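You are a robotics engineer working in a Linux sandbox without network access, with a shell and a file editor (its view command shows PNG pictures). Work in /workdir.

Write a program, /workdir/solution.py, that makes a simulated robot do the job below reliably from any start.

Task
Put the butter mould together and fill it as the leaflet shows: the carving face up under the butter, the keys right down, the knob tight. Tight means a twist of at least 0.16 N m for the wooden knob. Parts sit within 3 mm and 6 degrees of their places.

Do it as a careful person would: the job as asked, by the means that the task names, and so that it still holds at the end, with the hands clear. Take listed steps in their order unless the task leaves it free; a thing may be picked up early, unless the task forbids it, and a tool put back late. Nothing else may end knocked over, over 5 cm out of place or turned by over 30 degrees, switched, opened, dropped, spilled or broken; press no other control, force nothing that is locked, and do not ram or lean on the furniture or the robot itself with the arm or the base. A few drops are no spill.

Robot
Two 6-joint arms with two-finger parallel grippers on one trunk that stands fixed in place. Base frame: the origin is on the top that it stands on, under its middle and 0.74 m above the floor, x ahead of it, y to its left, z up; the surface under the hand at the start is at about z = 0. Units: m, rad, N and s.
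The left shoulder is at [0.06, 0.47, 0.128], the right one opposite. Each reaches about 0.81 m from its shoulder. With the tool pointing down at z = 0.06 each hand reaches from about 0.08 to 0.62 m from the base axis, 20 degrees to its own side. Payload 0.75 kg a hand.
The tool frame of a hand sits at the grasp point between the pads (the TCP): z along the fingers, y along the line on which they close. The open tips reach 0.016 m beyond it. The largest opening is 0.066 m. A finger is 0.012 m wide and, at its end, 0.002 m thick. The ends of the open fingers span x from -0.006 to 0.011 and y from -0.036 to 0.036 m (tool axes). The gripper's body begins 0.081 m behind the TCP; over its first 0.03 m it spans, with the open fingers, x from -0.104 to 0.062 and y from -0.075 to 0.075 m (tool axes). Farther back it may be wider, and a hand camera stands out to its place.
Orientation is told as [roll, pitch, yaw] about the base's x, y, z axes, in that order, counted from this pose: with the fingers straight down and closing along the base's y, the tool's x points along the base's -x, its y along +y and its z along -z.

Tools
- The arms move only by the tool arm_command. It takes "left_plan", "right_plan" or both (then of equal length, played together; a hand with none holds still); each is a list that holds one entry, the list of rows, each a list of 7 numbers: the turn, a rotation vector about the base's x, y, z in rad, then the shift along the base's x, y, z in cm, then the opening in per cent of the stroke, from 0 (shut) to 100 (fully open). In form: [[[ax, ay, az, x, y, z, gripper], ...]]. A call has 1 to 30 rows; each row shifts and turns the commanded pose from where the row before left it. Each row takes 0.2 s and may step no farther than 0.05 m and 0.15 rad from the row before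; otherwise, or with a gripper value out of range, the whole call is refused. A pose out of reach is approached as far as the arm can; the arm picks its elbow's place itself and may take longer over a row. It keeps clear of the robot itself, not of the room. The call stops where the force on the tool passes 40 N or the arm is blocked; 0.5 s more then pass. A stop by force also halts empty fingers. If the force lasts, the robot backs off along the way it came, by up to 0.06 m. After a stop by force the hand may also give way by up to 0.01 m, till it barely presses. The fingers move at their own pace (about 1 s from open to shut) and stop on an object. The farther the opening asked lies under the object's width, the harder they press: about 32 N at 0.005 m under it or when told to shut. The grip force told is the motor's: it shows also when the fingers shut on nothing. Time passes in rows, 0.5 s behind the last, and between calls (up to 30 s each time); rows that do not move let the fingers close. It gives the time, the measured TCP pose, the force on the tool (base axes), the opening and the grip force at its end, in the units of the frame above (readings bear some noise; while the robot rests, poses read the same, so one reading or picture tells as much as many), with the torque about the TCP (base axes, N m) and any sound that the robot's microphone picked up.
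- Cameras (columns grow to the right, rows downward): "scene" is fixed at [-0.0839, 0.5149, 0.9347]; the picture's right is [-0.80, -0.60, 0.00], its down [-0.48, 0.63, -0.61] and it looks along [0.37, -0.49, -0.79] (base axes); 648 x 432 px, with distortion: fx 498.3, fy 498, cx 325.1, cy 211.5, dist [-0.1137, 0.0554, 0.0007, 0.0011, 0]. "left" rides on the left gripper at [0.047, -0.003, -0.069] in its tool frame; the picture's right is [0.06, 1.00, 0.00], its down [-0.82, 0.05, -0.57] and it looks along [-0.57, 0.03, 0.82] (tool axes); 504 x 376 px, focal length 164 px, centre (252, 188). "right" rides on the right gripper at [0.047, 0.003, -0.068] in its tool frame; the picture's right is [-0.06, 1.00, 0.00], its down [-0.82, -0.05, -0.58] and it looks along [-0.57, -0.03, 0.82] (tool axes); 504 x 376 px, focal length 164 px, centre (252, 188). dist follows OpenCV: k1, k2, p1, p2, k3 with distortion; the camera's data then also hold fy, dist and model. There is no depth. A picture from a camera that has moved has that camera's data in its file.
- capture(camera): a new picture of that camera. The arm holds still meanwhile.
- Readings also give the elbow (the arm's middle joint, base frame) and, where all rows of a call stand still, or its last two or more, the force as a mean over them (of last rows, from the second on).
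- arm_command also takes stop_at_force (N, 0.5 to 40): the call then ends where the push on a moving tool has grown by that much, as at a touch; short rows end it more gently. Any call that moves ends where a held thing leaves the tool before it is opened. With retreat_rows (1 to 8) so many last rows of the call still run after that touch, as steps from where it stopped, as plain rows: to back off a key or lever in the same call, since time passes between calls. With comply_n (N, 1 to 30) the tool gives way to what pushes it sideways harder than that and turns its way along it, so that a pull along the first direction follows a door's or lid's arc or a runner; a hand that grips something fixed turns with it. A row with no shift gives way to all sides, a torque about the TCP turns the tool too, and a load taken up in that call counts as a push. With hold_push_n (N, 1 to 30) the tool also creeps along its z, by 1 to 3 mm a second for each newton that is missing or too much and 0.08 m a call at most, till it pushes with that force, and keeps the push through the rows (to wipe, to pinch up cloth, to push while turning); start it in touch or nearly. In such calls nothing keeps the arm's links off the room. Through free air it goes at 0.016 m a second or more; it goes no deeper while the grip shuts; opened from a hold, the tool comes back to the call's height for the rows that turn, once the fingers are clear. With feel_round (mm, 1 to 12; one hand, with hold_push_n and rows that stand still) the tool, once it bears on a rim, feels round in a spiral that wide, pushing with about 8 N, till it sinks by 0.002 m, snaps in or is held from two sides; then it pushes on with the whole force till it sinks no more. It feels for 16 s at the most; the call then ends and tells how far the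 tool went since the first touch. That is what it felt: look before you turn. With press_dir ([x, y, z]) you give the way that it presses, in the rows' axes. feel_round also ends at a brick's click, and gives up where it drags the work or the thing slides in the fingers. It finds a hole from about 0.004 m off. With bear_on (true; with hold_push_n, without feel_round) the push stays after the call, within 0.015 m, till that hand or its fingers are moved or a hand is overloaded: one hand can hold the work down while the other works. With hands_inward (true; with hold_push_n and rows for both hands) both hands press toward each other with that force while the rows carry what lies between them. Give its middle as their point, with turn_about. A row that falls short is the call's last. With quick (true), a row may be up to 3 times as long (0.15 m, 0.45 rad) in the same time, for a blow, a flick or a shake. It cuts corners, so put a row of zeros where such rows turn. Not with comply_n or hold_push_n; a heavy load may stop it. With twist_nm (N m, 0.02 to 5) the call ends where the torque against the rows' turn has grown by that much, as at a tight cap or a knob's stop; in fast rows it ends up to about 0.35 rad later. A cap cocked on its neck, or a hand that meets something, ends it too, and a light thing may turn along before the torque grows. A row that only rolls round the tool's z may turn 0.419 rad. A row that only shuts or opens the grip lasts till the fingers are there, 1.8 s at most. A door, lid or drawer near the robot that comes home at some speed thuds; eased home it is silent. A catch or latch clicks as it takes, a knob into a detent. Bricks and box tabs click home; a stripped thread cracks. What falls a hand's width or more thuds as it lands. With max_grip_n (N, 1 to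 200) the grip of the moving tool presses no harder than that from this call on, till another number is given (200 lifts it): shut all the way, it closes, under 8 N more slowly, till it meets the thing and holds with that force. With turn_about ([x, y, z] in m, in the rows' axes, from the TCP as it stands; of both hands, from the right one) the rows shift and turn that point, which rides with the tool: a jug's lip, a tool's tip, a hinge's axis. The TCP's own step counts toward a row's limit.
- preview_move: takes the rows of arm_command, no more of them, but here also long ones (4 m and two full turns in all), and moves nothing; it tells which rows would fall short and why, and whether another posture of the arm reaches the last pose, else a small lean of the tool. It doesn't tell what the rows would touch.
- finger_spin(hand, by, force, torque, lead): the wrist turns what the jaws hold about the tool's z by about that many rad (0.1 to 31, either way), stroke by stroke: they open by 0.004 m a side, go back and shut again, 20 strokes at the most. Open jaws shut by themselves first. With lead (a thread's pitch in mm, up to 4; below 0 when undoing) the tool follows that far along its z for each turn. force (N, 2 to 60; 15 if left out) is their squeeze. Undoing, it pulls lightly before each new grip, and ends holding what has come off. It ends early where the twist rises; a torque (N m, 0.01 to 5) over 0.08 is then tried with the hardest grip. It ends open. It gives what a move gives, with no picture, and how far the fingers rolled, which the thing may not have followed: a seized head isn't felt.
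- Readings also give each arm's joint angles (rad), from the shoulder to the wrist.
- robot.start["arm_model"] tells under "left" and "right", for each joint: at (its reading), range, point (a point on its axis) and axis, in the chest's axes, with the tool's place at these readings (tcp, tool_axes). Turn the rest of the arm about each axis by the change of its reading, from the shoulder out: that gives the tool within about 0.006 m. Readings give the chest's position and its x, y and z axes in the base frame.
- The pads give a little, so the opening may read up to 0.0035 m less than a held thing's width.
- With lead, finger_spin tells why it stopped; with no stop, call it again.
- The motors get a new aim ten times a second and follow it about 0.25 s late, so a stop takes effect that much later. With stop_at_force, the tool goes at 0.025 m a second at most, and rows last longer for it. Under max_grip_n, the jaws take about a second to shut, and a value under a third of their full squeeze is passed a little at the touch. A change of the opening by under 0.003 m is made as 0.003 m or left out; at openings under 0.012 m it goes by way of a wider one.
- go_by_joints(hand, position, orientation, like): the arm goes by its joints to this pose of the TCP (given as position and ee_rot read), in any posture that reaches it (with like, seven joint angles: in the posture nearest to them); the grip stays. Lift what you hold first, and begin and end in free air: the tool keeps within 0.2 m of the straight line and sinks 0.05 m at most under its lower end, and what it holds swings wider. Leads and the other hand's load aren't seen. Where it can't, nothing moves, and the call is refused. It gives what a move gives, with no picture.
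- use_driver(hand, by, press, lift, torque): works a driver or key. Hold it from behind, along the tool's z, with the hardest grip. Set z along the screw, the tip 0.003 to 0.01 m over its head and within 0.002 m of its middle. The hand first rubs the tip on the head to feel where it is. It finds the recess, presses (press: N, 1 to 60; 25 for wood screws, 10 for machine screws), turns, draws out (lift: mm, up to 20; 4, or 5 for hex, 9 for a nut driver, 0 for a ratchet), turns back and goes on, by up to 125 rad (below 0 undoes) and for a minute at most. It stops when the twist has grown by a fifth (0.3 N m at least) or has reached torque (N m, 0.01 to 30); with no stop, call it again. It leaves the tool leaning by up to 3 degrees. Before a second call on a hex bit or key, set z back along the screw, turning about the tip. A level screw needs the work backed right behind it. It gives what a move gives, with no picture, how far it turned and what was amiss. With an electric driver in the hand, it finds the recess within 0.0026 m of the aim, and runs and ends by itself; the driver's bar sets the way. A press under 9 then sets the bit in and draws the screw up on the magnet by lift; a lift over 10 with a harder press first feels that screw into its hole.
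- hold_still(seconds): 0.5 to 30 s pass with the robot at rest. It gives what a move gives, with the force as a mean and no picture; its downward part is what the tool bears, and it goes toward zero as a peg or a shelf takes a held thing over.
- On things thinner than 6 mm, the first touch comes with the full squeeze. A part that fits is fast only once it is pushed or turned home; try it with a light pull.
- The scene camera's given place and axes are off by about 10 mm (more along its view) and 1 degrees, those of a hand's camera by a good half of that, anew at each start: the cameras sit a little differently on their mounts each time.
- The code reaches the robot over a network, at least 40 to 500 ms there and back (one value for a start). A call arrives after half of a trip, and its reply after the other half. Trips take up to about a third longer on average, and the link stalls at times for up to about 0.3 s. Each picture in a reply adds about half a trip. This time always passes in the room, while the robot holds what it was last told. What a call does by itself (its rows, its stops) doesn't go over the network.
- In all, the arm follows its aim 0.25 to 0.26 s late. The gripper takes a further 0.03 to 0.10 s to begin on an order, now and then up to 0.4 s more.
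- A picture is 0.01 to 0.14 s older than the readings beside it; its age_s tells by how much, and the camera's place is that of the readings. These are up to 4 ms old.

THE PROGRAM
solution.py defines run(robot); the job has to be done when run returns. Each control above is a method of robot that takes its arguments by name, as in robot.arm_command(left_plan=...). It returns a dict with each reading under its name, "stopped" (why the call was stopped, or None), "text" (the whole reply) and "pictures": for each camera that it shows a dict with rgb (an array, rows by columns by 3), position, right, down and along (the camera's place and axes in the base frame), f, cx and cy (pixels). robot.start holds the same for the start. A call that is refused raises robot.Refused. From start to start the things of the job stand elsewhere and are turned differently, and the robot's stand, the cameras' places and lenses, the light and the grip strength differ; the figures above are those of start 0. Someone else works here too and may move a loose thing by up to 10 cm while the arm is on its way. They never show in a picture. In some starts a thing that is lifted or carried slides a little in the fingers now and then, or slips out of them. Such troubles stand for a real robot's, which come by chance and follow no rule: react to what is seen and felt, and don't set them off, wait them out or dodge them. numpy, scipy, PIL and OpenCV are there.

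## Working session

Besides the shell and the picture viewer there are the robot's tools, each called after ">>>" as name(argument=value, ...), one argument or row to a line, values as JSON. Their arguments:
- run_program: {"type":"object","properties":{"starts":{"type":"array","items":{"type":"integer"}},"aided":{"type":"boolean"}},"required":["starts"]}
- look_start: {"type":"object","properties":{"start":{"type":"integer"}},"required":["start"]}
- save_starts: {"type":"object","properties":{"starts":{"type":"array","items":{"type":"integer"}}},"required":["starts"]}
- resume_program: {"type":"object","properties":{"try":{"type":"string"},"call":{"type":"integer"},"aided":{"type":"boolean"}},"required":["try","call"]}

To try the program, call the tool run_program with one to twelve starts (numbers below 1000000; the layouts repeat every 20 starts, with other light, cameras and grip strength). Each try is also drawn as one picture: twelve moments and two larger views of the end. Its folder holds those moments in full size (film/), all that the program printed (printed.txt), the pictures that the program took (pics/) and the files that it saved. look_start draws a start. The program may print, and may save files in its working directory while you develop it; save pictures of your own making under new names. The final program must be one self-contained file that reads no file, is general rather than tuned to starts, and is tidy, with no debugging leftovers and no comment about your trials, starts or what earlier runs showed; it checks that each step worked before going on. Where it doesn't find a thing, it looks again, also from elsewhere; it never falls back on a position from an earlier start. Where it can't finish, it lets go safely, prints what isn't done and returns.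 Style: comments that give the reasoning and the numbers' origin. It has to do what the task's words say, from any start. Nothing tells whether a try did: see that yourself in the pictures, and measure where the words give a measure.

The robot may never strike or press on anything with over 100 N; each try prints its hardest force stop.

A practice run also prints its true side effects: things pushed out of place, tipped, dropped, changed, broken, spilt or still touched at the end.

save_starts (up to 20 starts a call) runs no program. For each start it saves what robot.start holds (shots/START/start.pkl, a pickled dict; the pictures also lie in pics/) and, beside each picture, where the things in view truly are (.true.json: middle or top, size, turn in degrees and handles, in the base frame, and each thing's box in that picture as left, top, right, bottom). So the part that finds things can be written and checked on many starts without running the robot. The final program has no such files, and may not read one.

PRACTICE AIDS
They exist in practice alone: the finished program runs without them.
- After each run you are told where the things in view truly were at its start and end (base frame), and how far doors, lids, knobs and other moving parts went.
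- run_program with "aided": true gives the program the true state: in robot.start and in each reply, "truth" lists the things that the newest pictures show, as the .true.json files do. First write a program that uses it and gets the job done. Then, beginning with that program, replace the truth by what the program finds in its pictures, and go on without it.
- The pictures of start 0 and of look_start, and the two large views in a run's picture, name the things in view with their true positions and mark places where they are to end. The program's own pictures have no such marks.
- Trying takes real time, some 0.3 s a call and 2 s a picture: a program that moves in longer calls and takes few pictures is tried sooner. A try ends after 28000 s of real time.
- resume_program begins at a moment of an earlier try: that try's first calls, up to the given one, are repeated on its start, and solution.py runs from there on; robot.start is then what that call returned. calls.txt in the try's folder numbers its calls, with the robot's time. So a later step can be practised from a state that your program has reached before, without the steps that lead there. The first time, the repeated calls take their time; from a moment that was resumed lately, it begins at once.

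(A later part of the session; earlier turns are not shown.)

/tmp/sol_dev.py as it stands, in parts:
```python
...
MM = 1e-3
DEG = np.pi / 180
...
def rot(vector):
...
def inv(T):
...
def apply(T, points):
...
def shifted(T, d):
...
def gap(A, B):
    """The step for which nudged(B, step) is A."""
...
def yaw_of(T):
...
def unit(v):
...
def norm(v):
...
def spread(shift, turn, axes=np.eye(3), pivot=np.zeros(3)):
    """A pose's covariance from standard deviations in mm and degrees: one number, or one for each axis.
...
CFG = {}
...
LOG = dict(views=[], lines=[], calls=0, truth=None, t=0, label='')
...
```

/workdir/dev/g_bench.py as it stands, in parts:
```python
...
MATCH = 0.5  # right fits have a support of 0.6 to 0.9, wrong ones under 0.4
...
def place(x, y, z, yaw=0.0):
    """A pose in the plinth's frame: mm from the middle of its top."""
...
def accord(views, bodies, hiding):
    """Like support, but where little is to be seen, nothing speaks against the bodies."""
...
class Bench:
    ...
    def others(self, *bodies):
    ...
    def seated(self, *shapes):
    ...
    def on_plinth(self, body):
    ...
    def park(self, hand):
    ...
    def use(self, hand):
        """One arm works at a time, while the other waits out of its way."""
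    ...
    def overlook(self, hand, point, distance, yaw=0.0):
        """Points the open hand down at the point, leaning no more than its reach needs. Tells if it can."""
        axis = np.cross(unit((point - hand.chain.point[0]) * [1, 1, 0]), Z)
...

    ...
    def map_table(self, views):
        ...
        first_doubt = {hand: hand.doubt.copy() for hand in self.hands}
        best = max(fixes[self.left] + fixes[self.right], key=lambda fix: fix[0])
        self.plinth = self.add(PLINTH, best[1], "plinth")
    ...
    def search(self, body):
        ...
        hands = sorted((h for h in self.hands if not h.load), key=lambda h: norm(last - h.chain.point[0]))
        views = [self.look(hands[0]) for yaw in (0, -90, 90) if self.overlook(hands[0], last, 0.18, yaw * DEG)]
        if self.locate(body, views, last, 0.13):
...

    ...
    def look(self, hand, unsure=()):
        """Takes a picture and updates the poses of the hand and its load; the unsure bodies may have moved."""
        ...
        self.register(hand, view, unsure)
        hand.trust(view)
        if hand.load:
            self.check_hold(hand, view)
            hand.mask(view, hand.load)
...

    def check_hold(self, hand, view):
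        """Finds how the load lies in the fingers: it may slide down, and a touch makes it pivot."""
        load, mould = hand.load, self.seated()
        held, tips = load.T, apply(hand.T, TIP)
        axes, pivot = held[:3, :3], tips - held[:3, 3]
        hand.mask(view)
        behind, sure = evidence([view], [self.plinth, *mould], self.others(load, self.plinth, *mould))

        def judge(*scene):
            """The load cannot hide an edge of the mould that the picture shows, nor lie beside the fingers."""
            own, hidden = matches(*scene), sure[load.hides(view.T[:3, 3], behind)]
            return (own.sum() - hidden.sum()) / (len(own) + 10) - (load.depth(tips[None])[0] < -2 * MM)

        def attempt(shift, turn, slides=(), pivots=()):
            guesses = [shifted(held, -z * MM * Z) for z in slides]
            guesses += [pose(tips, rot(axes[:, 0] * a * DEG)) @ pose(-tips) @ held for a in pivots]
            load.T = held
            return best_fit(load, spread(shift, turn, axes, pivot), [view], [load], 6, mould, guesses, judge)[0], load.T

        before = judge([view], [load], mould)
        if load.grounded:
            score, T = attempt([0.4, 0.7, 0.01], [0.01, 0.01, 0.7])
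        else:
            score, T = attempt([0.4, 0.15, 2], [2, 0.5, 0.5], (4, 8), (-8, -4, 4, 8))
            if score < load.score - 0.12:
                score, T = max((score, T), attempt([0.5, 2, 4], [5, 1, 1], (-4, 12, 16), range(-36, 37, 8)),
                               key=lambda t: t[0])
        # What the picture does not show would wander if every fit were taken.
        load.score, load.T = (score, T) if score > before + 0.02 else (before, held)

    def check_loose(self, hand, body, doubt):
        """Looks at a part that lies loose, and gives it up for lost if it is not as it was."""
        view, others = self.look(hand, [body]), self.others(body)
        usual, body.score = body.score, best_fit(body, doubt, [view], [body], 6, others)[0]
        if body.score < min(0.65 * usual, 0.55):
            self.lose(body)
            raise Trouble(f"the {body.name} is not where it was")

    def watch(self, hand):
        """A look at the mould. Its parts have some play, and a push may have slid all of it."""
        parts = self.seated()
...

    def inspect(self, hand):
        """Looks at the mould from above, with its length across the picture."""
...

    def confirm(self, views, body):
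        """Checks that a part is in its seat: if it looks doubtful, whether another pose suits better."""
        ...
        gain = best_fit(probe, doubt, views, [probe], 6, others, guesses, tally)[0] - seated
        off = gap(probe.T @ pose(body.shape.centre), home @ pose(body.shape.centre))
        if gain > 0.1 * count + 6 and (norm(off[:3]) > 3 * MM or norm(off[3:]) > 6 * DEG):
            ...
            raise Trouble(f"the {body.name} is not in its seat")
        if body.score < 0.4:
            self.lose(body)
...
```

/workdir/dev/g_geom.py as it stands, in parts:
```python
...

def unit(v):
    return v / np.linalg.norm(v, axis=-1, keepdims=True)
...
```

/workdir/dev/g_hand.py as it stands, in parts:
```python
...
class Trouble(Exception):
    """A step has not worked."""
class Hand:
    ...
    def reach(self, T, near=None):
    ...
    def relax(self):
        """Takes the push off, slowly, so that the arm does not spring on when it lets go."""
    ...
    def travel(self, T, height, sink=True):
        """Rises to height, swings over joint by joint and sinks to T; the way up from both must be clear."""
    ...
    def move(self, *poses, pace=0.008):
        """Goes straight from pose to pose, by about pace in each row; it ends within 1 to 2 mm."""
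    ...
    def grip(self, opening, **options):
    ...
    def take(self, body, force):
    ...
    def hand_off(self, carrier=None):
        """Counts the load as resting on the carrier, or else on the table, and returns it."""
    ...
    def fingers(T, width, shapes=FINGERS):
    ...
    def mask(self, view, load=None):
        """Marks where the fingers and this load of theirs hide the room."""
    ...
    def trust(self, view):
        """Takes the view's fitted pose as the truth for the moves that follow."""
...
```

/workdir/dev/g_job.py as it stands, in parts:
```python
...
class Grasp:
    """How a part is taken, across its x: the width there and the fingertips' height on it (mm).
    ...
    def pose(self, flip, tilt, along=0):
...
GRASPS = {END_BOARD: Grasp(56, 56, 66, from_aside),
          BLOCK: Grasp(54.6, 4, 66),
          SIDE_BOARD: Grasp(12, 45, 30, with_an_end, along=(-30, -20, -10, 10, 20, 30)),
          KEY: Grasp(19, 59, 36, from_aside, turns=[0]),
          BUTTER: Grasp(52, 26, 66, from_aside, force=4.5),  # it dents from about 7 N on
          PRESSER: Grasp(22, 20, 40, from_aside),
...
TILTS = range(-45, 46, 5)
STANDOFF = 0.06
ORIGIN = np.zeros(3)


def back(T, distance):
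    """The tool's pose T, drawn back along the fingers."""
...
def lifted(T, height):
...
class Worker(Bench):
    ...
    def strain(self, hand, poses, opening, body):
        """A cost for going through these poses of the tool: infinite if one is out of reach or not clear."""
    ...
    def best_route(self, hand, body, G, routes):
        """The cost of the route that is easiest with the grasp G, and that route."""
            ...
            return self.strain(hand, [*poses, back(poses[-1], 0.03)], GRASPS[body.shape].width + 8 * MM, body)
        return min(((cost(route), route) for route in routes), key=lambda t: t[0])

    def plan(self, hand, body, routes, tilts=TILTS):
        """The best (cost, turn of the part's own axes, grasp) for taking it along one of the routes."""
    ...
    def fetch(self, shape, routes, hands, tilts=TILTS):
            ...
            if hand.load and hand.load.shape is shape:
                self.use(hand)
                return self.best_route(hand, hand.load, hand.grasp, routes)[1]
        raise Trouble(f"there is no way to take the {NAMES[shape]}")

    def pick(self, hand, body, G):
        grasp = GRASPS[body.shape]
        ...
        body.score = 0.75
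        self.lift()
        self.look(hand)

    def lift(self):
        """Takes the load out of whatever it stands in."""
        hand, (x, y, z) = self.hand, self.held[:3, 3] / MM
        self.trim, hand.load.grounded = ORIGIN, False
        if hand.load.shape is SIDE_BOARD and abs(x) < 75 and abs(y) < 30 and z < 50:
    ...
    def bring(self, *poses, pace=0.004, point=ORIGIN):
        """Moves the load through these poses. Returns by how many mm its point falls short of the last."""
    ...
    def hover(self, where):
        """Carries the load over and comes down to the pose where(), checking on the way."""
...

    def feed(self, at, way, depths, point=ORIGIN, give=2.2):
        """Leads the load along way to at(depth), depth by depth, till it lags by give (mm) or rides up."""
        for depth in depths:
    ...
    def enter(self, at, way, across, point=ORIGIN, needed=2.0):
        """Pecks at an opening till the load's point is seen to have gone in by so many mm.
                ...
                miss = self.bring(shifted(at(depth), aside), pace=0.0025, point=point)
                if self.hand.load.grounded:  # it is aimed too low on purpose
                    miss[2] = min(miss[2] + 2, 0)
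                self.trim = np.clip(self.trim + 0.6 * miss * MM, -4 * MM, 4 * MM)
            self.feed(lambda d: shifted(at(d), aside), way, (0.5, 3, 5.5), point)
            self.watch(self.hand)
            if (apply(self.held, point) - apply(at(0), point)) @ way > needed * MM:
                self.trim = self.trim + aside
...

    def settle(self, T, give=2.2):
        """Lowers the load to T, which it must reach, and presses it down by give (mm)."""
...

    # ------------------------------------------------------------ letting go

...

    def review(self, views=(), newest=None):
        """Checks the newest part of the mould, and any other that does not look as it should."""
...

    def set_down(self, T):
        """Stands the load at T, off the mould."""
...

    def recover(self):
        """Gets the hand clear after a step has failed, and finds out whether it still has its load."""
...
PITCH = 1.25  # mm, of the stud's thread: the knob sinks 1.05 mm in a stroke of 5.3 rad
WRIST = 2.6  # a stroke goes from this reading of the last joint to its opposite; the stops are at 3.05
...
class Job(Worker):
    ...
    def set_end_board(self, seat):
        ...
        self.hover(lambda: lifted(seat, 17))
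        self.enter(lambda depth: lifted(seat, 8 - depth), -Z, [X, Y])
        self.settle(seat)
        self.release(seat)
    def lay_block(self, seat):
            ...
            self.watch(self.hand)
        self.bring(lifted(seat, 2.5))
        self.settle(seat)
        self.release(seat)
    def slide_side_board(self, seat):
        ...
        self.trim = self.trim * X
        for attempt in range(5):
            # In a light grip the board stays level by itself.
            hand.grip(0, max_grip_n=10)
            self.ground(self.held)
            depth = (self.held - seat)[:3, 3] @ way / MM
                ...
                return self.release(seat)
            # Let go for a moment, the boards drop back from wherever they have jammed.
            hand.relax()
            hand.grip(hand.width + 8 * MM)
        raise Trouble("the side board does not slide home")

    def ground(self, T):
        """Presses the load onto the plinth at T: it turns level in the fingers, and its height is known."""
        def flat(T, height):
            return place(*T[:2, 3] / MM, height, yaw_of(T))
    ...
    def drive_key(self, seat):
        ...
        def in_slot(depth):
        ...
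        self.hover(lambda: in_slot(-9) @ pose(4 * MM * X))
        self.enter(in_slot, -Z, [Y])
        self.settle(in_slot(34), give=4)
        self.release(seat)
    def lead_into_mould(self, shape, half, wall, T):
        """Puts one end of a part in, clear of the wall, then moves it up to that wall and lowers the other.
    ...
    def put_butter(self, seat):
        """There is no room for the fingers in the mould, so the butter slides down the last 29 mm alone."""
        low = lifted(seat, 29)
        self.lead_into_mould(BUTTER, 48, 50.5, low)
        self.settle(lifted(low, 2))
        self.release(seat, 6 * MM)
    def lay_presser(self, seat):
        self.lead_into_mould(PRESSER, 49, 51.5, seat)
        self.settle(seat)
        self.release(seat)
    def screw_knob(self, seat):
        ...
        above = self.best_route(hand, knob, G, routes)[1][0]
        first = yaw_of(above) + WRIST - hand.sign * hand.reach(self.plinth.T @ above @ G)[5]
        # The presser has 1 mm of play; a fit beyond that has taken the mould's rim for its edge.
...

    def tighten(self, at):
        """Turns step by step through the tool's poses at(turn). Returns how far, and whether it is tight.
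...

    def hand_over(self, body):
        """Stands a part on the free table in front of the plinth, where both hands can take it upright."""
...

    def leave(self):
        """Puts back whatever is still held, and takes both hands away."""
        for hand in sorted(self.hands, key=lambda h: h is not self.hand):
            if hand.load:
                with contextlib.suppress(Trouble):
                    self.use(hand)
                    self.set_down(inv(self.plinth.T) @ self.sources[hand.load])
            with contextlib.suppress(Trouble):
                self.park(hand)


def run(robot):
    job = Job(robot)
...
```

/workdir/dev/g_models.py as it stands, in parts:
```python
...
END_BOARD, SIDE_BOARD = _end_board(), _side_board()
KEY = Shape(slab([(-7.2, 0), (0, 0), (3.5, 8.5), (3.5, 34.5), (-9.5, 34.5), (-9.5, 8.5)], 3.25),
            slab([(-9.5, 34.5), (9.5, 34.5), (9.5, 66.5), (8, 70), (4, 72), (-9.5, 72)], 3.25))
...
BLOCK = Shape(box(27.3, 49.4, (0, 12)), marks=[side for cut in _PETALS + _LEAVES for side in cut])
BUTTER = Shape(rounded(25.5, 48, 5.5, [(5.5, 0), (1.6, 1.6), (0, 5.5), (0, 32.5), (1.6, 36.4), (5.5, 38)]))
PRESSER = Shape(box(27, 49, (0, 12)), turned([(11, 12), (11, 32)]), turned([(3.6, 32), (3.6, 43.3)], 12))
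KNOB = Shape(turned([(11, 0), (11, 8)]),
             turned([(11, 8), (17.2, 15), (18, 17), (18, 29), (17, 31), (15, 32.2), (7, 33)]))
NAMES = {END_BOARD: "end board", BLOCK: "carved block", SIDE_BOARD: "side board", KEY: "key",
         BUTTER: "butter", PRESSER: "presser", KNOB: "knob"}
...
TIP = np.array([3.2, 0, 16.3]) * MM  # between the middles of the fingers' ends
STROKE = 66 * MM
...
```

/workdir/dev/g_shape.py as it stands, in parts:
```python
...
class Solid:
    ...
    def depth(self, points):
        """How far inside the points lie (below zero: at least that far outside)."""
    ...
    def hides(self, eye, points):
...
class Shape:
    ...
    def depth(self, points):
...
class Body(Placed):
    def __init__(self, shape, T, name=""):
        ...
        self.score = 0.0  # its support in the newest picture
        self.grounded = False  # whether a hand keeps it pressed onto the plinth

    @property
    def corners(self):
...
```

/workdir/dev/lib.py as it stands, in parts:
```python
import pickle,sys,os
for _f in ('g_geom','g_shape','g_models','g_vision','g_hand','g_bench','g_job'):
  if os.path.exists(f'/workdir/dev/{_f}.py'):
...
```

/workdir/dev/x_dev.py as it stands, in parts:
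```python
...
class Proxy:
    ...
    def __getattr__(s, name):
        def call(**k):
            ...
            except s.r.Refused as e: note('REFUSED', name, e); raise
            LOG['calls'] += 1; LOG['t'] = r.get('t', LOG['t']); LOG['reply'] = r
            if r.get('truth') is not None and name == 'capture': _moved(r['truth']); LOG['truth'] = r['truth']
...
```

```bash
cd /workdir; cat > dev/ed.py <<'EOF'
def sub(name,old,new):
    p=f'/workdir/dev/{name}.py';s=open(p).read()
    assert s.count(old)==1,(name,s.count(old),old[:70]);open(p,'w').write(s.replace(old,new))
def between(name,a,b,new):
    p=f'/workdir/dev/{name}.py';s=open(p).read()
    assert s.count(a)==1,(name,s.count(a),a);i=s.index(a);j=s.index(b,i+len(a)) if b else len(s)
    open(p,'w').write(s[:i]+new+s[j:])
EOF
python3 - <<'EOF'
exec(open('/workdir/dev/ed.py').read())
sub('g_shape',"""        self.grounded = False  # whether a hand keeps it pressed onto the plinth
""","""        self.grounded = False  # whether a hand keeps it pressed onto the plinth
        self.fresh = False  # whether a hand has lifted it since it was last seen
""")
between('g_bench','    def check_hold(self','    def check_loose','''    def check_hold(self, hand, view):
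        """Finds how the load lies in the fingers. A picture tells little along its line of sight, so the
        load is given only the freedom that it has: it shifts as it is taken, slides down as it is
        carried, and pivots about the fingertips at a touch.
        """
        load, mould = hand.load, self.seated()
        held, tips = load.T, apply(hand.T, TIP)
        axes = np.c_[held[:3, 0], np.cross(Z, held[:3, 0]), Z]
        hand.mask(view)
        behind, sure = evidence([view], [self.plinth, *mould], self.others(load, self.plinth, *mould))

        def judge(*scene):
            """The load cannot hide a clear edge of the mould, nor lie beside the fingers."""
            own, hidden = matches(*scene), np.maximum(2 * sure[load.hides(view.T[:3, 3], behind)] - 1, 0)
            return (own.sum() - hidden.sum()) / (len(own) + 10) - (load.depth(tips[None])[0] < -2 * MM)

        def attempt(shift, turn, slides=(), pivots=()):
            if load.shape is KNOB:  # its outline is the same however it leans
                turn, pivots = 0.01, ()
            guesses = [shifted(held, -z * MM * Z) for z in slides]
            guesses += [pose(tips, rot(axes[:, 0] * a * DEG)) @ pose(-tips) @ held for a in pivots]
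            load.T, doubt = held, spread(shift, turn, axes, tips - held[:3, 3])
            return best_fit(load, doubt, [view], [load], 6, mould, guesses, judge)[0], load.T

        before = judge([view], [load], mould)
        if load.grounded:
            score, T = attempt([0.4, 0.7, 0.01], [0.01, 0.01, 0.7])
        elif load.fresh:
            score, T = attempt([0.4, 1, 2], [2, 0.5, 0.5], (4, 8))
        elif min(clearance(load, body) for body in (self.plinth, *mould)) < 3 * MM:
            score, T = attempt([0.1, 0.15, 2], [2, 0.15, 0.15], [-4], (-8, -4, 4, 8))
        else:
            score, T = attempt([0.1, 0.15, 3], [0.3, 0.15, 0.15], (4, 8))
        if score < min(load.score - 0.12, 0.55) and not load.grounded:
            wide = attempt([0.1, 2, 4], [5, 0.15, 0.15], (-4, 12, 16), range(-36, 37, 8))
            if wide[0] > score + 0.15:
                score, T = wide
        # What the picture does not show would wander if every fit were taken.
        load.score, load.T = (score, T) if score > before + 0.02 else (before, held)
        load.fresh = False

''')
sub('g_bench',"""        hand.trust(view)
        self.plinth.score""","""        hand.trust(view)
        view.ride(self.plinth)  # so that it still suits the mould after later fits
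        self.plinth.score""")
between('g_bench','    def inspect(self','    def confirm','''    def inspect(self, hand, yaws=(0,)):
        """Looks at the mould from above; at a yaw of 0 its length lies across the picture."""
        above = (self.plinth.T @ place(-5, 0, 80))[:3, 3]
        return [self.watch(hand) for yaw in yaws if self.overlook(hand, above, 0.06, yaw * DEG)]

''')
between('g_bench','        off = gap(probe.T @ pose','        if body.score < 0.4:','''        off = norm(apply(probe.T, body.shape.centre) - apply(home, body.shape.centre))
        score = support(views, [probe], others)
        if gain > 0.1 * count + 6 and off > 3.5 * MM and score >= MATCH:
            body.T, body.seat, body.score = probe.T, None, score
            raise Trouble(f"the {body.name} is not in its seat")
''')
sub('g_bench','''        """Points the open hand down''','''        """Points the hand down''')
sub('g_bench',"""                self.use(hand)
                hand.opening = STROKE
                hand.travel(T, self.ceiling, sink=False)""","""                self.use(hand)
                hand.opening = hand.opening if hand.load else STROKE
                hand.travel(T, self.ceiling, sink=False)""")
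sub('g_bench',"""        views = [self.look(hands[0]) for yaw in (0, -90, 90) if self.overlook(hands[0], last, 0.18, yaw * DEG)]""",
"""        views = [self.look(h) for h in hands[:1] for yaw in (0, -90, 90) if self.overlook(h, last, 0.18, yaw * DEG)]""")

between('g_job','    def plan(self','    def pick(self','''    def plan(self, hand, body, routes, tilts):
        """The best (cost, turn of the part's own axes, grasp) for taking it along one of the routes."""
        grasp, best, options = GRASPS[body.shape], (np.inf, None, None), []
        for flip, tilt, along in itertools.product((-1, 1), tilts, grasp.along):
            G = grasp.pose(flip, tilt * DEG, along)
            options.append(((tilt / 30) ** 2 + abs(along) / 30 + (grasp.view(G @ hand.mount) if grasp.view else 0), G))

        def taking(T):
            return self.strain(hand, [T, back(T, STANDOFF), lifted(T, 40)], grasp.opening, body)

        for cost, G in sorted(options, key=first):
            if cost < best[0]:
                here, turn = min((taking(body.T @ pose(yaw=t * DEG) @ G), t * DEG) for t in grasp.turns)
                if cost + here < best[0]:
                    best = min(best, (cost + here + self.best_route(hand, body, G, routes)[0], turn, G), key=first)
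        return best

    def choose(self, shape, routes, hands, tilts):
        """The best plan for a part of this shape, with its hand and part. The first hand is preferred."""
        for hand in self.hands:
            if hand.load and hand.load.shape is shape:
                cost = self.best_route(hand, hand.load, hand.grasp, routes)[0]
                return cost if hand in hands else np.inf, 0.0, hand.grasp, hand, hand.load
        loose = [b for b in self.bodies if b.shape is shape and b.seat is None]
        loose = [b for b in loose if b.carrier] or loose  # one that lies on the mould is in the way
        best = np.inf, None, None, None, None
        for hand in hands:
            if not hand.load and best[0] > AWKWARD:
                best = min(best, *[(*self.plan(hand, b, routes, tilts), hand, b) for b in loose], key=first)
        return best

    # ------------------------------------------------------------ taking

    def fetch(self, shape, routes, hands, tilts=TILTS, direct=False):
        """Has one of the hands take a part of this shape, unless it holds one. Returns the best route.

        If that is awkward, the part is first stood on the free table in front of the plinth, which both
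        hands reach with ease. Keys and side boards would not stand safely there.
        """
        cost, turn, G, hand, body = self.choose(shape, routes, hands, tilts)
        if cost > AWKWARD and not direct and shape not in (KEY, SIDE_BOARD):
            spots = [place(x, y, -22, yaw * DEG)
                     for x in (-135, -165) for y in (0, -40, 40) for yaw in range(0, 360, 45)]
            spots = [T for T in spots if all(clearance(Body(shape, self.plinth.T @ T), b) > 10 * MM
                                             for b in self.bodies if b.carrier not in self.hands)]
            self.set_down(self.fetch(shape, [[lifted(T, 40), T] for T in spots], self.hands, direct=True)[-1])
            return self.fetch(shape, routes, hands, tilts, direct=True)
        if hand is None:
            self.put_back()
            raise Trouble(f"there is no way to take the {NAMES[shape]}")
        if not hand.load:
            body.T = body.T @ pose(yaw=turn)
            self.pick(hand, body, G)
        self.use(hand)
        return self.best_route(hand, body, hand.grasp, routes)[1]

''')
sub('g_job',"""        self.lift()
        self.look(hand)
""","""        self.lift()
        if body.shape is KEY:  # it shows better against the tray than against its dark holder
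            hand.travel(shifted(hand.T, 0.04 * self.plinth.T[:3, 0]), self.ceiling, sink=False)
        self.look(hand)
""")
sub('g_job',"self.trim, hand.load.grounded = ORIGIN, False","self.trim, hand.load.grounded, hand.load.fresh = ORIGIN, False, True")
sub('g_job',"STANDOFF = 0.06\n","STANDOFF = 0.06\nAWKWARD = 8  # a plan's cost; the usual ones are under 5\n")
sub('g_job',"def back(T, distance):","def first(items):\n    return items[0]\n\n\ndef back(T, distance):")
sub('g_job',"for route in routes), key=lambda t: t[0])","for route in routes), key=first)")
sub('g_job',"point=ORIGIN, give=2.2):\n        \"\"\"Leads","point=ORIGIN, give=3.0):\n        \"\"\"Leads")
between('g_job',"                if self.hand.load.grounded:  # it is aimed","            self.watch(self.hand)\n            if (apply(self.held, point)",'''                if self.hand.load.grounded:  # it is aimed too low on purpose
                    miss[2] = min(miss[2] + 2, 0)
                self.trim = np.clip(self.trim + 0.6 * (miss - (miss @ way) * way) * MM, -4 * MM, 4 * MM)
            self.feed(lambda d: shifted(at(d), aside), way, np.arange(0.5, needed + 4, 1.75), point)
''')
between('g_job','    def settle(self','    # ------------------------------------------------------------ letting go','''    def settle(self, T, press, slack):
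        """Lowers the load to T and aims press mm farther. It must get to within slack mm, and drops the rest."""
        height = (self.held - T)[2, 3] / MM
        depths = np.linspace(-height, press, int(abs(height + press) / 4) + 2)[1:]
        self.feed(lambda depth: lifted(T, -depth), -Z, depths, give=max(press + 2, 4))
        self.watch(self.hand)
        if (self.held - T)[2, 3] > slack * MM:
            raise Trouble(f"the {self.hand.load.name} does not go right down")

''')
between('g_job','    def review(self','    def set_down','''    def movable(self, body):
        """Whether a seated part could be knocked out of its place, since the next part does not hold it yet."""
        lock = {END_BOARD: SIDE_BOARD, BLOCK: SIDE_BOARD, SIDE_BOARD: KEY, PRESSER: KNOB}.get(body.shape)
        return lock is not None and all(clearance(body, other) > 3 * MM for other in self.seated(lock))

    def review(self, views=(), newest=None):
        """Checks the newest part of the mould and the movable ones, from more sides if one looks doubtful."""
        hand = max(self.hands, key=lambda h: (not h.load, h is self.hand))
        views = [*views, *self.inspect(hand)]
        parts = [b for b in self.seated() if b is newest or self.movable(b)]
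        doubtful = [b for b in parts if accord(views, [b], self.others(b)) < MATCH]
        if doubtful:
            views += self.inspect(hand, (-90, 90))
        for body in parts:
            if body is newest or body in doubtful:
                self.confirm(views, body)
        self.reviewed = True

''')
sub('g_job',"    def recover(self):",'''    def put_back(self):
        """Returns whatever the hands hold to where it was taken from."""
        for hand in sorted(self.hands, key=lambda h: h is not self.hand):
            if hand.load:
                self.use(hand)
                self.set_down(inv(self.plinth.T) @ self.sources[hand.load])

    def recover(self):''')
sub('g_job',"""-Z, [X, Y])
        self.settle(seat)""","""-Z, [X, Y])
        self.settle(seat, 3, 3)""")
sub('g_job',"""        self.bring(lifted(seat, 2.5))
        self.settle(seat)""","""        self.bring(lifted(seat, 2.5))
        self.settle(seat, 1, 4)""")
between('g_job',"        for attempt in range(5):\n","            self.ground(self.held)",'''        hand.grip(0, max_grip_n=10)  # in a light grip the board stays level by itself
        for attempt in range(5):
''')
between('g_job',"            # Let go for a moment, the boards","        raise Trouble(\"the side board does not slide home\")",'''            # Let go for a moment, the boards drop back from wherever they have jammed.
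            slid = apply(hand.grasp, TIP)[2] - GRASPS[SIDE_BOARD].height
            hand.relax()
            board = hand.hand_off(self.plinth)
            hand.grip(hand.width + 8 * MM)
            hand.move(shifted(hand.T, -slid * Z))
            hand.take(board, 10)
''')
sub('g_job',"""        self.enter(in_slot, -Z, [Y])
        self.settle(in_slot(34), give=4)""","""        # Seen end on, the key's depth is uncertain by 3 mm. It rubs in its slot, so it gets about 8 N.
        self.enter(in_slot, -Z, [Y], needed=4.5)
        self.settle(in_slot(34), 7, 6)""")
sub('g_job',"""        low = lifted(seat, 29)
        self.lead_into_mould(BUTTER, 48, 50.5, low)
        self.settle(lifted(low, 2))""","""        low = lifted(seat, 29)
        self.lead_into_mould(BUTTER, 48, 50.5, low)
        self.settle(low, 0, 7)""")
sub('g_job',"""51.5, seat)
        self.settle(seat)""","""51.5, seat)
        self.settle(seat, 1.5, 4)""")
between('g_job',"        first = yaw_of(above)","    def tighten",'''        start = yaw_of(above) + WRIST - hand.sign * hand.reach(self.plinth.T @ above @ G)[5]
        # The presser has 1 mm of play; a fit beyond that has taken the mould's rim for its edge.
        stud = np.clip(self.on_plinth(self.seated(PRESSER)[0])[:3, 3] * [1, 1, 0], -MM, MM)

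        def on_stud(height, turn=0.0):
            """The knob's pose so many mm above its seat, after this much of a stroke."""
            return lifted(shifted(seat, stud), height - PITCH * turn / (2 * np.pi)) @ pose(yaw=start - turn)

        def around(height, turn=0.0):
            return self.plinth.T @ on_stud(height, turn) @ G

        def stroke(height, *turns):
            hand.move(*[around(height, turn) for turn in np.linspace(*turns, 5)[1:]], pace=0.014)

        if knob.seat is None:
            self.fetch(KNOB, routes, [hand], [0])
            # The knob is round, so it may count as turned any way in the fingers.
            knob.local = knob.local @ pose(yaw=-yaw_of(G @ knob.local))
            self.hover(lambda: on_stud(21))
            # It slides 4.3 mm onto the stud before the thread begins.
            self.enter(lambda depth: on_stud(11.3 - depth), -Z, [X, Y], needed=2.3)
            height = 7 + (hand.grasp - G)[2, 3] / MM
        else:
            self.use(hand)
            hand.opening = grasp.opening
            hand.travel(around(40), self.ceiling)
            self.watch(hand)
            height = (knob.local - seat)[2, 3] / MM
            hand.move(around(height))
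        for _ in range(12):
            if height > 1.5:
                # A light grip slips at about 0.15 N m, should the knob get to its seat early.
                hand.grip(0, max_grip_n=12)
                turned, tight = 2 * WRIST, False
                stroke(height - 0.5, 0, turned)
            else:
                turned, tight = self.tighten(lambda turn: around(height - 0.5, turn))
            if hand.load:
                # The butter gives by 2 mm, so a knob on top of the stud may have seemed to be on it.
                self.watch(hand)
                if (self.held - seat)[2, 3] > 8 * MM:
                    stroke(height, turned, 0)
                    raise Trouble("the knob has not taken the thread")
                hand.hand_off(self.plinth)
                height = 7
            knob.seat = knob.local = seat if tight else on_stud(height, turned)
            hand.grip(grasp.opening)
            if tight:
                hand.move(back(hand.T, 0.035))
                return self.review([self.watch(hand)], knob)
            stroke(height - 1, turned, 0)
            view = self.watch(hand)
            if accord([view], [knob], self.others(knob)) < 0.4:
                self.confirm([view], knob)
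            height = (knob.local - seat)[2, 3] / MM
            hand.move(around(height))
        raise Trouble("the knob does not get tight")

''')
between('g_job',"    def hand_over(self","def run(robot)",'''    def leave(self):
        """Puts back whatever is still held, and takes both hands away."""
        with contextlib.suppress(Trouble):
            self.put_back()
        for hand in sorted(self.hands, key=lambda h: h is not self.hand):
            with contextlib.suppress(Trouble):
                self.park(hand)


''')
# one helper for "first item" keys everywhere
sub('g_job',"def first(items):\n    return items[0]\n\n\n","")
sub('g_geom',"def unit(v):","def first(items):\n    return items[0]\n\n\ndef unit(v):")
import re
for n in ('g_vision','g_bench'):
    p=f'/workdir/dev/{n}.py';s=open(p).read();s=s.replace("key=lambda t: t[0]","key=first").replace("key=lambda fix: fix[0]","key=first");open(p,'w').write(s)
EOF
grep -n "first" dev/g_*.py | grep -v "key=first" | grep -v '"""' | grep -v "#"
```

```text
dev/g_bench.py:173:        for _, _, first, seen_from in fixes:
dev/g_bench.py:175:            self.register(hand, first, start=self.plinth.T @ seen_from)
dev/g_bench.py:190:        for first, outlook in itertools.product(self.hands, OUTLOOKS[:3]):
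dev/g_bench.py:191:            score, T = self.spot_plinth(first, self.glance(first, MIDDLE + aside, outlook))[0][:2]
dev/g_bench.py:197:                        for hand in sorted(self.hands, key=lambda h: h is not first)})
dev/g_bench.py:206:        first_doubt = {hand: hand.doubt.copy() for hand in self.hands}
dev/g_bench.py:228:            hand.doubt = first_doubt[hand]
dev/g_geom.py:64:def first(items):
dev/g_job.py:129:        If that is awkward, the part is first stood on the free table in front of the plinth, which both
```

```bash
cd /workdir; python3 - <<'EOF'
exec(open('/workdir/dev/ed.py').read())
sub('g_bench',"for _, _, first, seen_from in fixes:","for _, _, spotted_in, seen_from in fixes:")
sub('g_bench',"self.register(hand, first, start=","self.register(hand, spotted_in, start=")
sub('g_bench',"for first, outlook in itertools","for scout, outlook in itertools")
sub('g_bench',"self.spot_plinth(first, self.glance(first, MIDDLE","self.spot_plinth(scout, self.glance(scout, MIDDLE")
sub('g_bench',"h is not first)","h is not scout)")
EOF
python3 dev/build.py x_dev troubles=8; python3 -m pyflakes solution.py 2>/dev/null | head
```

```text
1910 lines
```

>>> run_program(
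  starts=[21,36],
  aided=true,
)

```text
start 21: the program ran to its end; ended at 1228 s after 668 calls; force stops 0; side effects: none; picture: runs/033_start21/film.png
truly, at the start (base frame, m): mould plinth middle [0.335, 0.015, 0.011], turned -90.0 degrees; end board middle [0.302, 0.25, 0.045], turned -90.0 degrees; side board middle [0.262, 0.38, 0.041], turned -90.0 degrees; end board middle [0.302, 0.18, 0.045], turned -90.0 degrees; side board middle [0.347, 0.38, 0.041], turned -90.0 degrees; walnut key middle [0.25, -0.155, 0.046], turned -90.0 degrees; walnut key middle [0.25, -0.215, 0.046], turned -90.0 degrees; walnut key middle [0.25, -0.275, 0.046], turned -90.0 degrees; walnut key middle [0.25, -0.335, 0.046], turned -90.0 degrees; carved block middle [0.453, 0.277, 0.016], turned 24.0 degrees; butter block middle [0.365, -0.195, 0.029], turned -90.0 degrees; presser plate middle [0.334, -0.331, 0.032], turned -70.0 degrees; wooden knob middle [0.472, -0.26, 0.027], turned -90.0 degrees; butter board middle [0.362, -0.28, 0.016], turned -90.0 degrees; mould board middle [0.362, 0.31, 0.011], turned -90.0 degrees; butter mould leaflet middle [0.636, 0.022, 0.133], turned -90.0 degrees
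truly, at the end (base frame, m): mould plinth middle [0.332, 0.02, 0.011], turned -89.0 degrees; end board middle [0.333, -0.039, 0.049], turned -89.0 degrees; side board middle [0.367, 0.02, 0.053], turned -89.0 degrees; end board middle [0.331, 0.079, 0.049], turned -89.0 degrees; side board middle [0.297, 0.02, 0.053], turned -89.0 degrees; walnut key middle [0.382, 0.079, 0.066], turned -89.0 degrees; walnut key middle [0.281, 0.078, 0.066], turned 91.0 degrees; walnut key middle [0.383, -0.038, 0.066], turned -89.0 degrees; walnut key middle [0.282, -0.04, 0.066], turned 91.0 degrees; presser plate middle [0.332, 0.02, 0.094], turned -90.0 degrees; wooden knob middle [0.332, 0.02, 0.121], turned 90.0 degrees; butter board middle [0.362, -0.28, 0.016], turned -90.0 degrees; mould board middle [0.362, 0.31, 0.011], turned -90.0 degrees
Trouble: the left arm was stopped in row 1 (left hand): the held thing left the tool; the commanded pose is now the measured one.
The mould is together and filled, and the knob is tight.
0:survey@0 1:end@43 2:end@76 ! 3:search@90 4:review@97 5:end@99 6:carved@131 7:side@160 8:side@223 9:key@276 10:key@318 11:key@367 12:key@408 13:butter@458 14:presser@491 15:knob@524 16:end@667 t 1228 cpu 110

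start 36: the program ran to its end; ended at 5401 s after 2657 calls; force stops 0; side effects: none; picture: runs/033_start36/film.png
truly, at the start (base frame, m): mould plinth middle [0.335, 0.065, 0.011], turned -90.0 degrees; end board middle [0.302, 0.3, 0.045], turned -90.0 degrees; side board middle [0.262, 0.43, 0.041], turned -90.0 degrees; end board middle [0.302, 0.23, 0.045], turned -90.0 degrees; side board middle [0.347, 0.43, 0.041], turned -90.0 degrees; walnut key middle [0.251, -0.105, 0.046], turned -90.0 degrees; walnut key middle [0.25, -0.165, 0.046], turned -90.0 degrees; walnut key middle [0.25, -0.225, 0.046], turned -90.0 degrees; walnut key middle [0.25, -0.285, 0.046], turned -90.0 degrees; carved block middle [0.486, 0.485, 0.016], turned -4.0 degrees; butter block middle [0.355, -0.134, 0.029], turned 77.0 degrees; presser plate middle [0.404, -0.332, 0.032], turned 173.0 degrees; wooden knob middle [0.472, -0.21, 0.027], turned -90.0 degrees; butter board middle [0.362, -0.23, 0.016], turned -90.0 degrees; mould board middle [0.362, 0.36, 0.011], turned -90.0 degrees; butter mould leaflet middle [0.635, 0.065, 0.133], turned -90.0 degrees
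truly, at the end (base frame, m): mould plinth middle [0.335, 0.065, 0.011], turned -90.0 degrees; end board middle [0.335, 0.005, 0.049], turned -90.0 degrees; side board middle [0.369, 0.065, 0.053], turned 90.0 degrees; end board middle [0.335, 0.124, 0.049], turned -90.0 degrees; side board middle [0.3, 0.065, 0.053], turned -90.0 degrees; walnut key middle [0.284, 0.124, 0.066], turned 90.0 degrees; walnut key middle [0.385, 0.005, 0.066], turned -90.0 degrees; walnut key middle [0.385, 0.124, 0.066], turned -90.0 degrees; walnut key middle [0.285, 0.005, 0.066], turned 90.0 degrees; presser plate middle [0.336, 0.064, 0.094], turned -90.0 degrees; wooden knob middle [0.062, 0.014, 0.017], turned -3.0 degrees; butter mould leaflet middle [0.635, 0.065, 0.133], turned -90.0 degrees; butter board middle [0.362, -0.23, 0.016], turned -90.0 degrees; mould board middle [0.362, 0.36, 0.011], turned -90.0 degrees
Trouble: the left arm was stopped in row 6 (left hand): the held thing left the tool; the commanded pose is now the measured one.
Trouble: the knob does not get tight.
Trouble: the knob does not get tight.
Trouble: the knob does not get tight.
Trouble: the knob does not get tight.
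Trouble: the knob does not get tight.
Trouble: the knob does not get tight.
Trouble: the knob does not get tight.
Trouble: the knob does not get tight.
0:survey@0 1:end@43 2:end@76 3:carved@108 ! 4:search@120 5:review@127 6:carved@129 7:side@157 8:side@211 9:key@272 10:key@328 11:key@369 12:key@409 13:butter@450 14:presser@483 15:knob@517 ! 16:review@825 17:knob@827 ! 18:review@952 19:knob@954 ! 20:review@1286 21:knob@1288 ! 22:review@1643 23:knob@1645 ! 24:review@2023 25:knob@2025 ! 26:review@2219 27:knob@2221 ! 28:review@2553 29:knob@2555 ! 30:review@2657 t 5401 cpu 166
```

```bash
cd /workdir; python3 dev/lk.py 033_start36 15 now kn | grep -v "grip\|travel" | sed -E 's/\| mould[^|]*//; s/trim.*//; s/q2.*//' | cut -c1-200 | head -64
```

```text
517 ===== 15 knob
517 plan left knob inf None None
517 plan left knob inf None None
517 plan right knob 0 0 z [0 0 -1] x [0 1 0]
520 look#147 0.79 | knob 0.76 at [137.5 -276.4 -14.3] [-0.2 -0.6 -6.2]
521 move r off [-0.2 1 0.1] [0.2 -0.1 -0.2] 
522 look#148 0.78 | knob 0.79 at [137.6 -276.3 -14.4] [-0.2 -0.6 -6.3]
523 move r off [0 1.8 0.2] [0.2 -0.2 -0.1] 
525 move r off [-1.3 -1 -4.2] [-0.2 0.4 -0.1] 
526 true wooden [469 -211 57] -90 0;
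526 look#149 0.77 | 0.78 tips [-0.1 4.2 20.5] [0.2 -0.2 -0.1]
528 true wooden [196 69 159] -38 11;
528 look#150 0.74 | 0.60 tips [-0.1 4.2 20.5] [0.2 -0.2 -0.1] | now [-136 7 118.6] [9.8 -7.2 45.1]
529 bring miss [1.7 0.4 -1.1] now [-136.7 -0.4 7.2] [0.2 -0.1 45.1] 
530 true wooden [196 65 47] -39 0;
530 look#151 0.69 | 0.61 tips [-0.1 4.2 20.5] [0.2 -0.2 -0.1] | now [-137.3 -0.6 7.1] [0.3 -0.1 44.8]
531 bring miss [0.9 -0.9 0.4] now [-135.9 0.9 -14.4] [0.1 -0.3 44.9] 
532 true wooden [197 66 25] -39 0;
532 look#152 0.68 | 0.50 tips [-0.1 4.1 20.6] [0.2 -0.2 -0.1] | now [-136.3 0.4 -14.7] [0.3 -0.1 44.8]
533 bring miss [1.3 -0.7 -0.6] now [-136.3 0.7 -17.4] [0 0.2 44.8] 
534 bring miss [1.4 -0.6 -0.4] now [-136.4 0.6 -21.6] [0.2 0 44.9] 
535 bring miss [0.3 -2.1 -1.6] now [-135.3 2.1 -23.4] [0.5 -0.5 44.8] 
536 true wooden [198 66 17] -39 0;
536 look#153 0.65 | 0.45 tips [-0.1 4.1 20.6] [0.2 -0.2 -0.1]
537 relax r [-0.1 0.9 0.4]
539 move r off [-0.9 -0.9 -4.1] [-0.3 0.1 -0.1] 
540 look#154 0.70 | knob 0.54 at [-135.6 1.9 -23] [0.7 -0.7 44.9]
540 plan left knob 0 0 z [0 0 -1] x [0 1 0]
545 look#155 0.77 | knob 0.64 at [-135.9 1.9 -23.1] [0.7 -0.7 44.8]
546 move l off [0.3 -0.4 -1.4] [-0.3 0 0.1] 
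547 look#156 0.72 | knob 0.66 at [-135.7 2.3 -22.8] [0.7 -0.7 44.9]
548 move l off [-0.2 -1.1 -1.1] [-0.5 0 -0.1] 
550 move l off [-1 0.5 -2.8] [0.3 0.1 0] 
551 true wooden [198 67 49] -38 0;
551 look#157 0.73 | 0.69 tips [-0.1 2.8 19.6] [-0.1 -0.1 0.1]
554 true wooden [335 63 160] 94 1;
554 look#158 0.80 | 0.67 tips [0.1 -2.8 19.5] [0.1 0.1 0] | now [0.1 -1.1 121.6] [0.1 -0.2 -2.8]
555 bring miss [0.2 0.8 2.9] now [0 0.2 100.1] [0.1 -0.1 -2.6] 
556 true wooden [335 64 139] 94 1;
556 look#159 0.83 | 0.70 tips [0.1 -2.7 19.5] [0.1 0.1 0] | now [0 -0.4 101] [0.1 -0.1 -2.6]
557 bring miss [0.1 0.7 1.1] now [0.1 0.3 99.2] [0 -0.1 -2.6] 
558 bring miss [0.6 0.2 2.4] now [-0.3 0.8 95.5] [0 0 -2.6] 
559 bring miss [0.3 0.5 -0.1] now [-0.1 0.6 95.5] [-0.1 -0.1 -2.6] 
560 bring miss [-0.5 1.5 0.3] now [0.8 -0.5 92.5] [-0.4 -0.4 -2.6] 
561 bring miss [-0.5 1.4 -1.4] now [0.8 -0.4 92.5] [-0.4 -0.4 -2.6] 
562 bring miss [-0.5 1.3 -2.5] now [0.7 -0.3 91.8] [-0.4 -0.2 -2.6] 
563 bring miss [-1.4 2.3 -3.6] now [1.6 -1.3 91.1] [-0.8 -0.6 -2.6] 
564 true wooden [336 62 129] 94 2;
564 look#160 0.82 | 0.56 tips [0.1 -2.7 19.5] [0.1 0.1 0] | now [1.2 -2.9 90.9] [-0.8 -0.7 -2.4]
564 entered [0.6 0.4 0]
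567 move l off [-1.1 -2.8 2.3] [-0.3 -0.2 0.2] 
568 true presser [338 65 91] -90 0; wooden [335 62 130] 159 1;
568 look#161 0.77 | 0.73 tips [0.1 -2.9 17.9] [0.1 0.1 0] | now [-1.7 -2.9 90] [-0.4 0.1 59.7]
571 move l off [0.7 -0.1 0.8] [0.1 -0.3 0.2] 
572 true wooden [66 12 22] 1 133;
572 look#162 0.76 | kn [1.3 -0.3 -0.2 0 0.1 0]
573 move l off [-0.3 -0.7 -2] [0 0.1 0.3] 
576 move l off [0.8 -1.1 1.1] [-0.1 -0.5 0.3] 
579 move l off [-1.3 -1.1 -0.5] [-0.2 0.2 0.1] 
580 true wooden [66 10 21] 7 135;
580 look#163 0.81 | kn [0.2 -0.7 -0.4 0 0 0]
581 move l off [-0.6 -0.4 -1.9] [0.1 0 0.1] 
584 move l off [-0.7 -0.8 -0.8] [0 -0.1 0.4] 
587 move l off [-1.3 -1 -0.2] [-0.1 0 0.1] 
```

```bash
cd /workdir; cat > dev/x_exp.py <<'EOF'
def screw_knob(self, seat):
    GRASPS[KNOB] = Grasp(36, 22, 52, lambda c: max(85 - abs(c[1, 3]) / MM, 0) / 3, turns=range(0, 360, 30))
    routes = [[lifted(seat, z) @ pose(yaw=yaw * DEG) for z in (28, 8)] for yaw in range(0, 360, 30)]
    route = self.fetch(KNOB, routes, self.hands[::-1]); hand = self.hand
    at = lambda h, d=ORIGIN: shifted(lifted(route[1], h - 8), d)
    self.hover(lambda: at(21))
    for d in (3 * MM * X, -3 * MM * Y, ORIGIN, ORIGIN):
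        self.bring(at(16, d)); self.bring(at(13, d)); self.watch(hand)
        self.feed(lambda depth: at(11.3 - depth, d), -Z, np.arange(0.5, 7, 1.75)); self.watch(hand)
        hand.move(shifted(hand.T, 7 * MM * Z), pace=0.004)
    raise Stop
Job.screw_knob = screw_knob
_init = loads
def loads(b, robot=None):
    j = _init(b, robot); j.steps[-1] = (*j.steps[-1][:2], j.screw_knob); return j
EOF
python3 - <<'EOF'
exec(open('/workdir/dev/ed.py').read())
sub('x_dev',"            LOG['calls'] += 1;","            if LOG['calls'] > CFG.get('calls', 1100): raise Stop\n            LOG['calls'] += 1;")
EOF
python3 dev/build.py x_dev x_exp resume=033_start36 first=15
```

```text
1928 lines
```

>>> resume_program(
  try="033_start36",
  call=517,
  aided=true,
)

```text
start 36: the program ran to its end; ended at 944 s after 49 calls; force stops 0; side effects: bm knob is still touched; picture: runs/034_start36/film.png
truly, at the start (base frame, m): mould plinth middle [0.335, 0.065, 0.011], turned -90.0 degrees; end board middle [0.302, 0.3, 0.045], turned -90.0 degrees; side board middle [0.262, 0.43, 0.041], turned -90.0 degrees; end board middle [0.302, 0.23, 0.045], turned -90.0 degrees; side board middle [0.347, 0.43, 0.041], turned -90.0 degrees; walnut key middle [0.251, -0.105, 0.046], turned -90.0 degrees; walnut key middle [0.25, -0.165, 0.046], turned -90.0 degrees; walnut key middle [0.25, -0.225, 0.046], turned -90.0 degrees; walnut key middle [0.25, -0.285, 0.046], turned -90.0 degrees; carved block middle [0.486, 0.485, 0.016], turned -4.0 degrees; butter block middle [0.355, -0.134, 0.029], turned 77.0 degrees; presser plate middle [0.404, -0.332, 0.032], turned 173.0 degrees; wooden knob middle [0.472, -0.21, 0.027], turned -90.0 degrees; butter board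 middle [0.362, -0.23, 0.016], turned -90.0 degrees; mould board middle [0.362, 0.36, 0.011], turned -90.0 degrees; butter mould leaflet middle [0.635, 0.065, 0.133], turned -90.0 degrees
truly, at the end (base frame, m): mould plinth middle [0.335, 0.065, 0.011], turned -90.0 degrees; end board middle [0.335, 0.006, 0.049], turned -90.0 degrees; side board middle [0.369, 0.065, 0.053], turned 90.0 degrees; end board middle [0.334, 0.124, 0.049], turned -90.0 degrees; side board middle [0.3, 0.065, 0.053], turned -90.0 degrees; walnut key middle [0.284, 0.124, 0.066], turned 90.0 degrees; walnut key middle [0.385, 0.006, 0.066], turned -90.0 degrees; walnut key middle [0.385, 0.124, 0.066], turned -90.0 degrees; walnut key middle [0.284, 0.006, 0.066], turned 90.0 degrees; carved block middle [0.335, 0.065, 0.028], turned -90.0 degrees; butter block middle [0.333, 0.065, 0.053], turned 90.0 degrees; presser plate middle [0.335, 0.066, 0.094], turned -90.0 degrees; wooden knob middle [0.331, 0.064, 0.135], turned 6.0 degrees; mould board middle [0.362, 0.36, 0.011], turned -90.0 degrees; butter mould leaflet middle [0.635, 0.065, 0.133], turned -90.0 degrees; butter board middle [0.362, -0.23, 0.016], turned -90.0 degrees
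15:knob@517 t 944 cpu 7
```

```bash
cd /workdir; export OMP_NUM_THREADS=1 OPENBLAS_NUM_THREADS=1; python3 dev/lk.py 034_start36 15 looks pr | sed -E 's/\| mould[^|]*//' | cut -c1-200; python3 dev/ms.py 2.6 160,70,350,240 both 034_start36:4,6,8,10,12
```

```text
517 ===== 15 knob
517 plan right knob 1 0.5 z [0 -0.5 -0.9] x [0 0.9 -0.5]
520 look#0 0.72 | knob 0.71 at [138.2 -277.5 -14.2] [-0.1 -0.4 23.8]
522 look#1 0.70 | knob 0.74 at [138.5 -278.3 -13.9] [-0.1 -0.4 23.8]
524 grip 0 -> 34.6 29
526 true wooden [470 -210 56] -90 0;
526 look#2 0.69 | 0.78 tips [-0.2 1.8 21.4] [-29.8 -0.4 0.2]
528 true wooden [329 64 164] 6 0;
528 look#3 0.78 | 0.70 tips [-0.2 1.8 21.5] [-29.8 -0.4 0.2] | now [-3.7 0 123.1] [0.4 0.4 -59.5] | pr [0.1 1 -0.6 -0.1 0.7 0.2]
530 true wooden [331 65 145] 6 0;
530 look#4 0.80 | 0.65 tips [-0.2 1.8 21.5] [-29.8 -0.4 0.2] | now [-1.7 1 105] [0.5 0.3 -59.8] | pr [0.2 1 -0.5 0.1 0.5 0]
533 true wooden [333 64 137] 6 0;
533 look#5 0.80 | 0.70 tips [-0.2 1.8 21.5] [-29.8 -0.4 0.2] | now [1.1 0.9 97.2] [0.3 0.3 -59.8] | pr [0.1 1.3 -0.3 0 0.5 0]
538 true wooden [335 65 131] 6 0;
538 look#6 0.79 | 0.64 tips [-0.2 1.8 21.5] [-29.8 -0.4 0.2] | now [2.5 1.3 90.6] [0.6 0 -59.9] | pr [-0.2 1.7 -0.3 0.8 1 0.3]
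542 true wooden [332 61 135] 6 0;
542 look#7 0.78 | 0.69 tips [-0.2 1.8 21.5] [-29.8 -0.4 0.2] | now [-0.7 -2.4 95.2] [0.1 0.2 -59.9] | pr [0.8 1.3 -0.9 -0.2 0.3 -0.1]
547 true wooden [332 62 131] 6 0;
547 look#8 0.80 | 0.67 tips [-0.2 1.8 21.5] [-29.8 -0.4 0.2] | now [-0.3 -1.8 90.6] [0.5 0.1 -59.7] | pr [0.1 2.1 -0.3 0.8 0.8 0.2]
551 look#9 0.79 | 0.66 tips [-0.2 1.8 21.5] [-29.8 -0.4 0.2] | now [-1.2 -0.8 97] [-0.2 0.2 -60.1] | pr [0.9 1.3 -0.7 -0.3 0.3 -0.1]
556 true presser [336 66 92] -90 0; wooden [332 65 131] 6 0;
556 look#10 0.79 | 0.66 tips [-0.2 1.8 21.4] [-29.8 -0.4 0.2] | now [-0.1 1.9 90.4] [0.7 0.1 -59.8] | pr [0 1.8 -0.1 0.6 1.1 0.2]
560 look#11 0.79 | 0.68 tips [-0.2 1.8 21.4] [-29.8 -0.4 0.2] | now [-0.9 0.4 94.8] [0.2 0.2 -60] | pr [0.9 1.2 -0.9 -0.4 0.4 -0.1]
565 look#12 0.79 | 0.66 tips [-0.2 1.8 21.4] [-29.8 -0.4 0.2] | now [-0.2 1.2 90.6] [0.7 -0.1 -60] | pr [0.1 1.9 -0.1 0.8 0.9 0.3]
```

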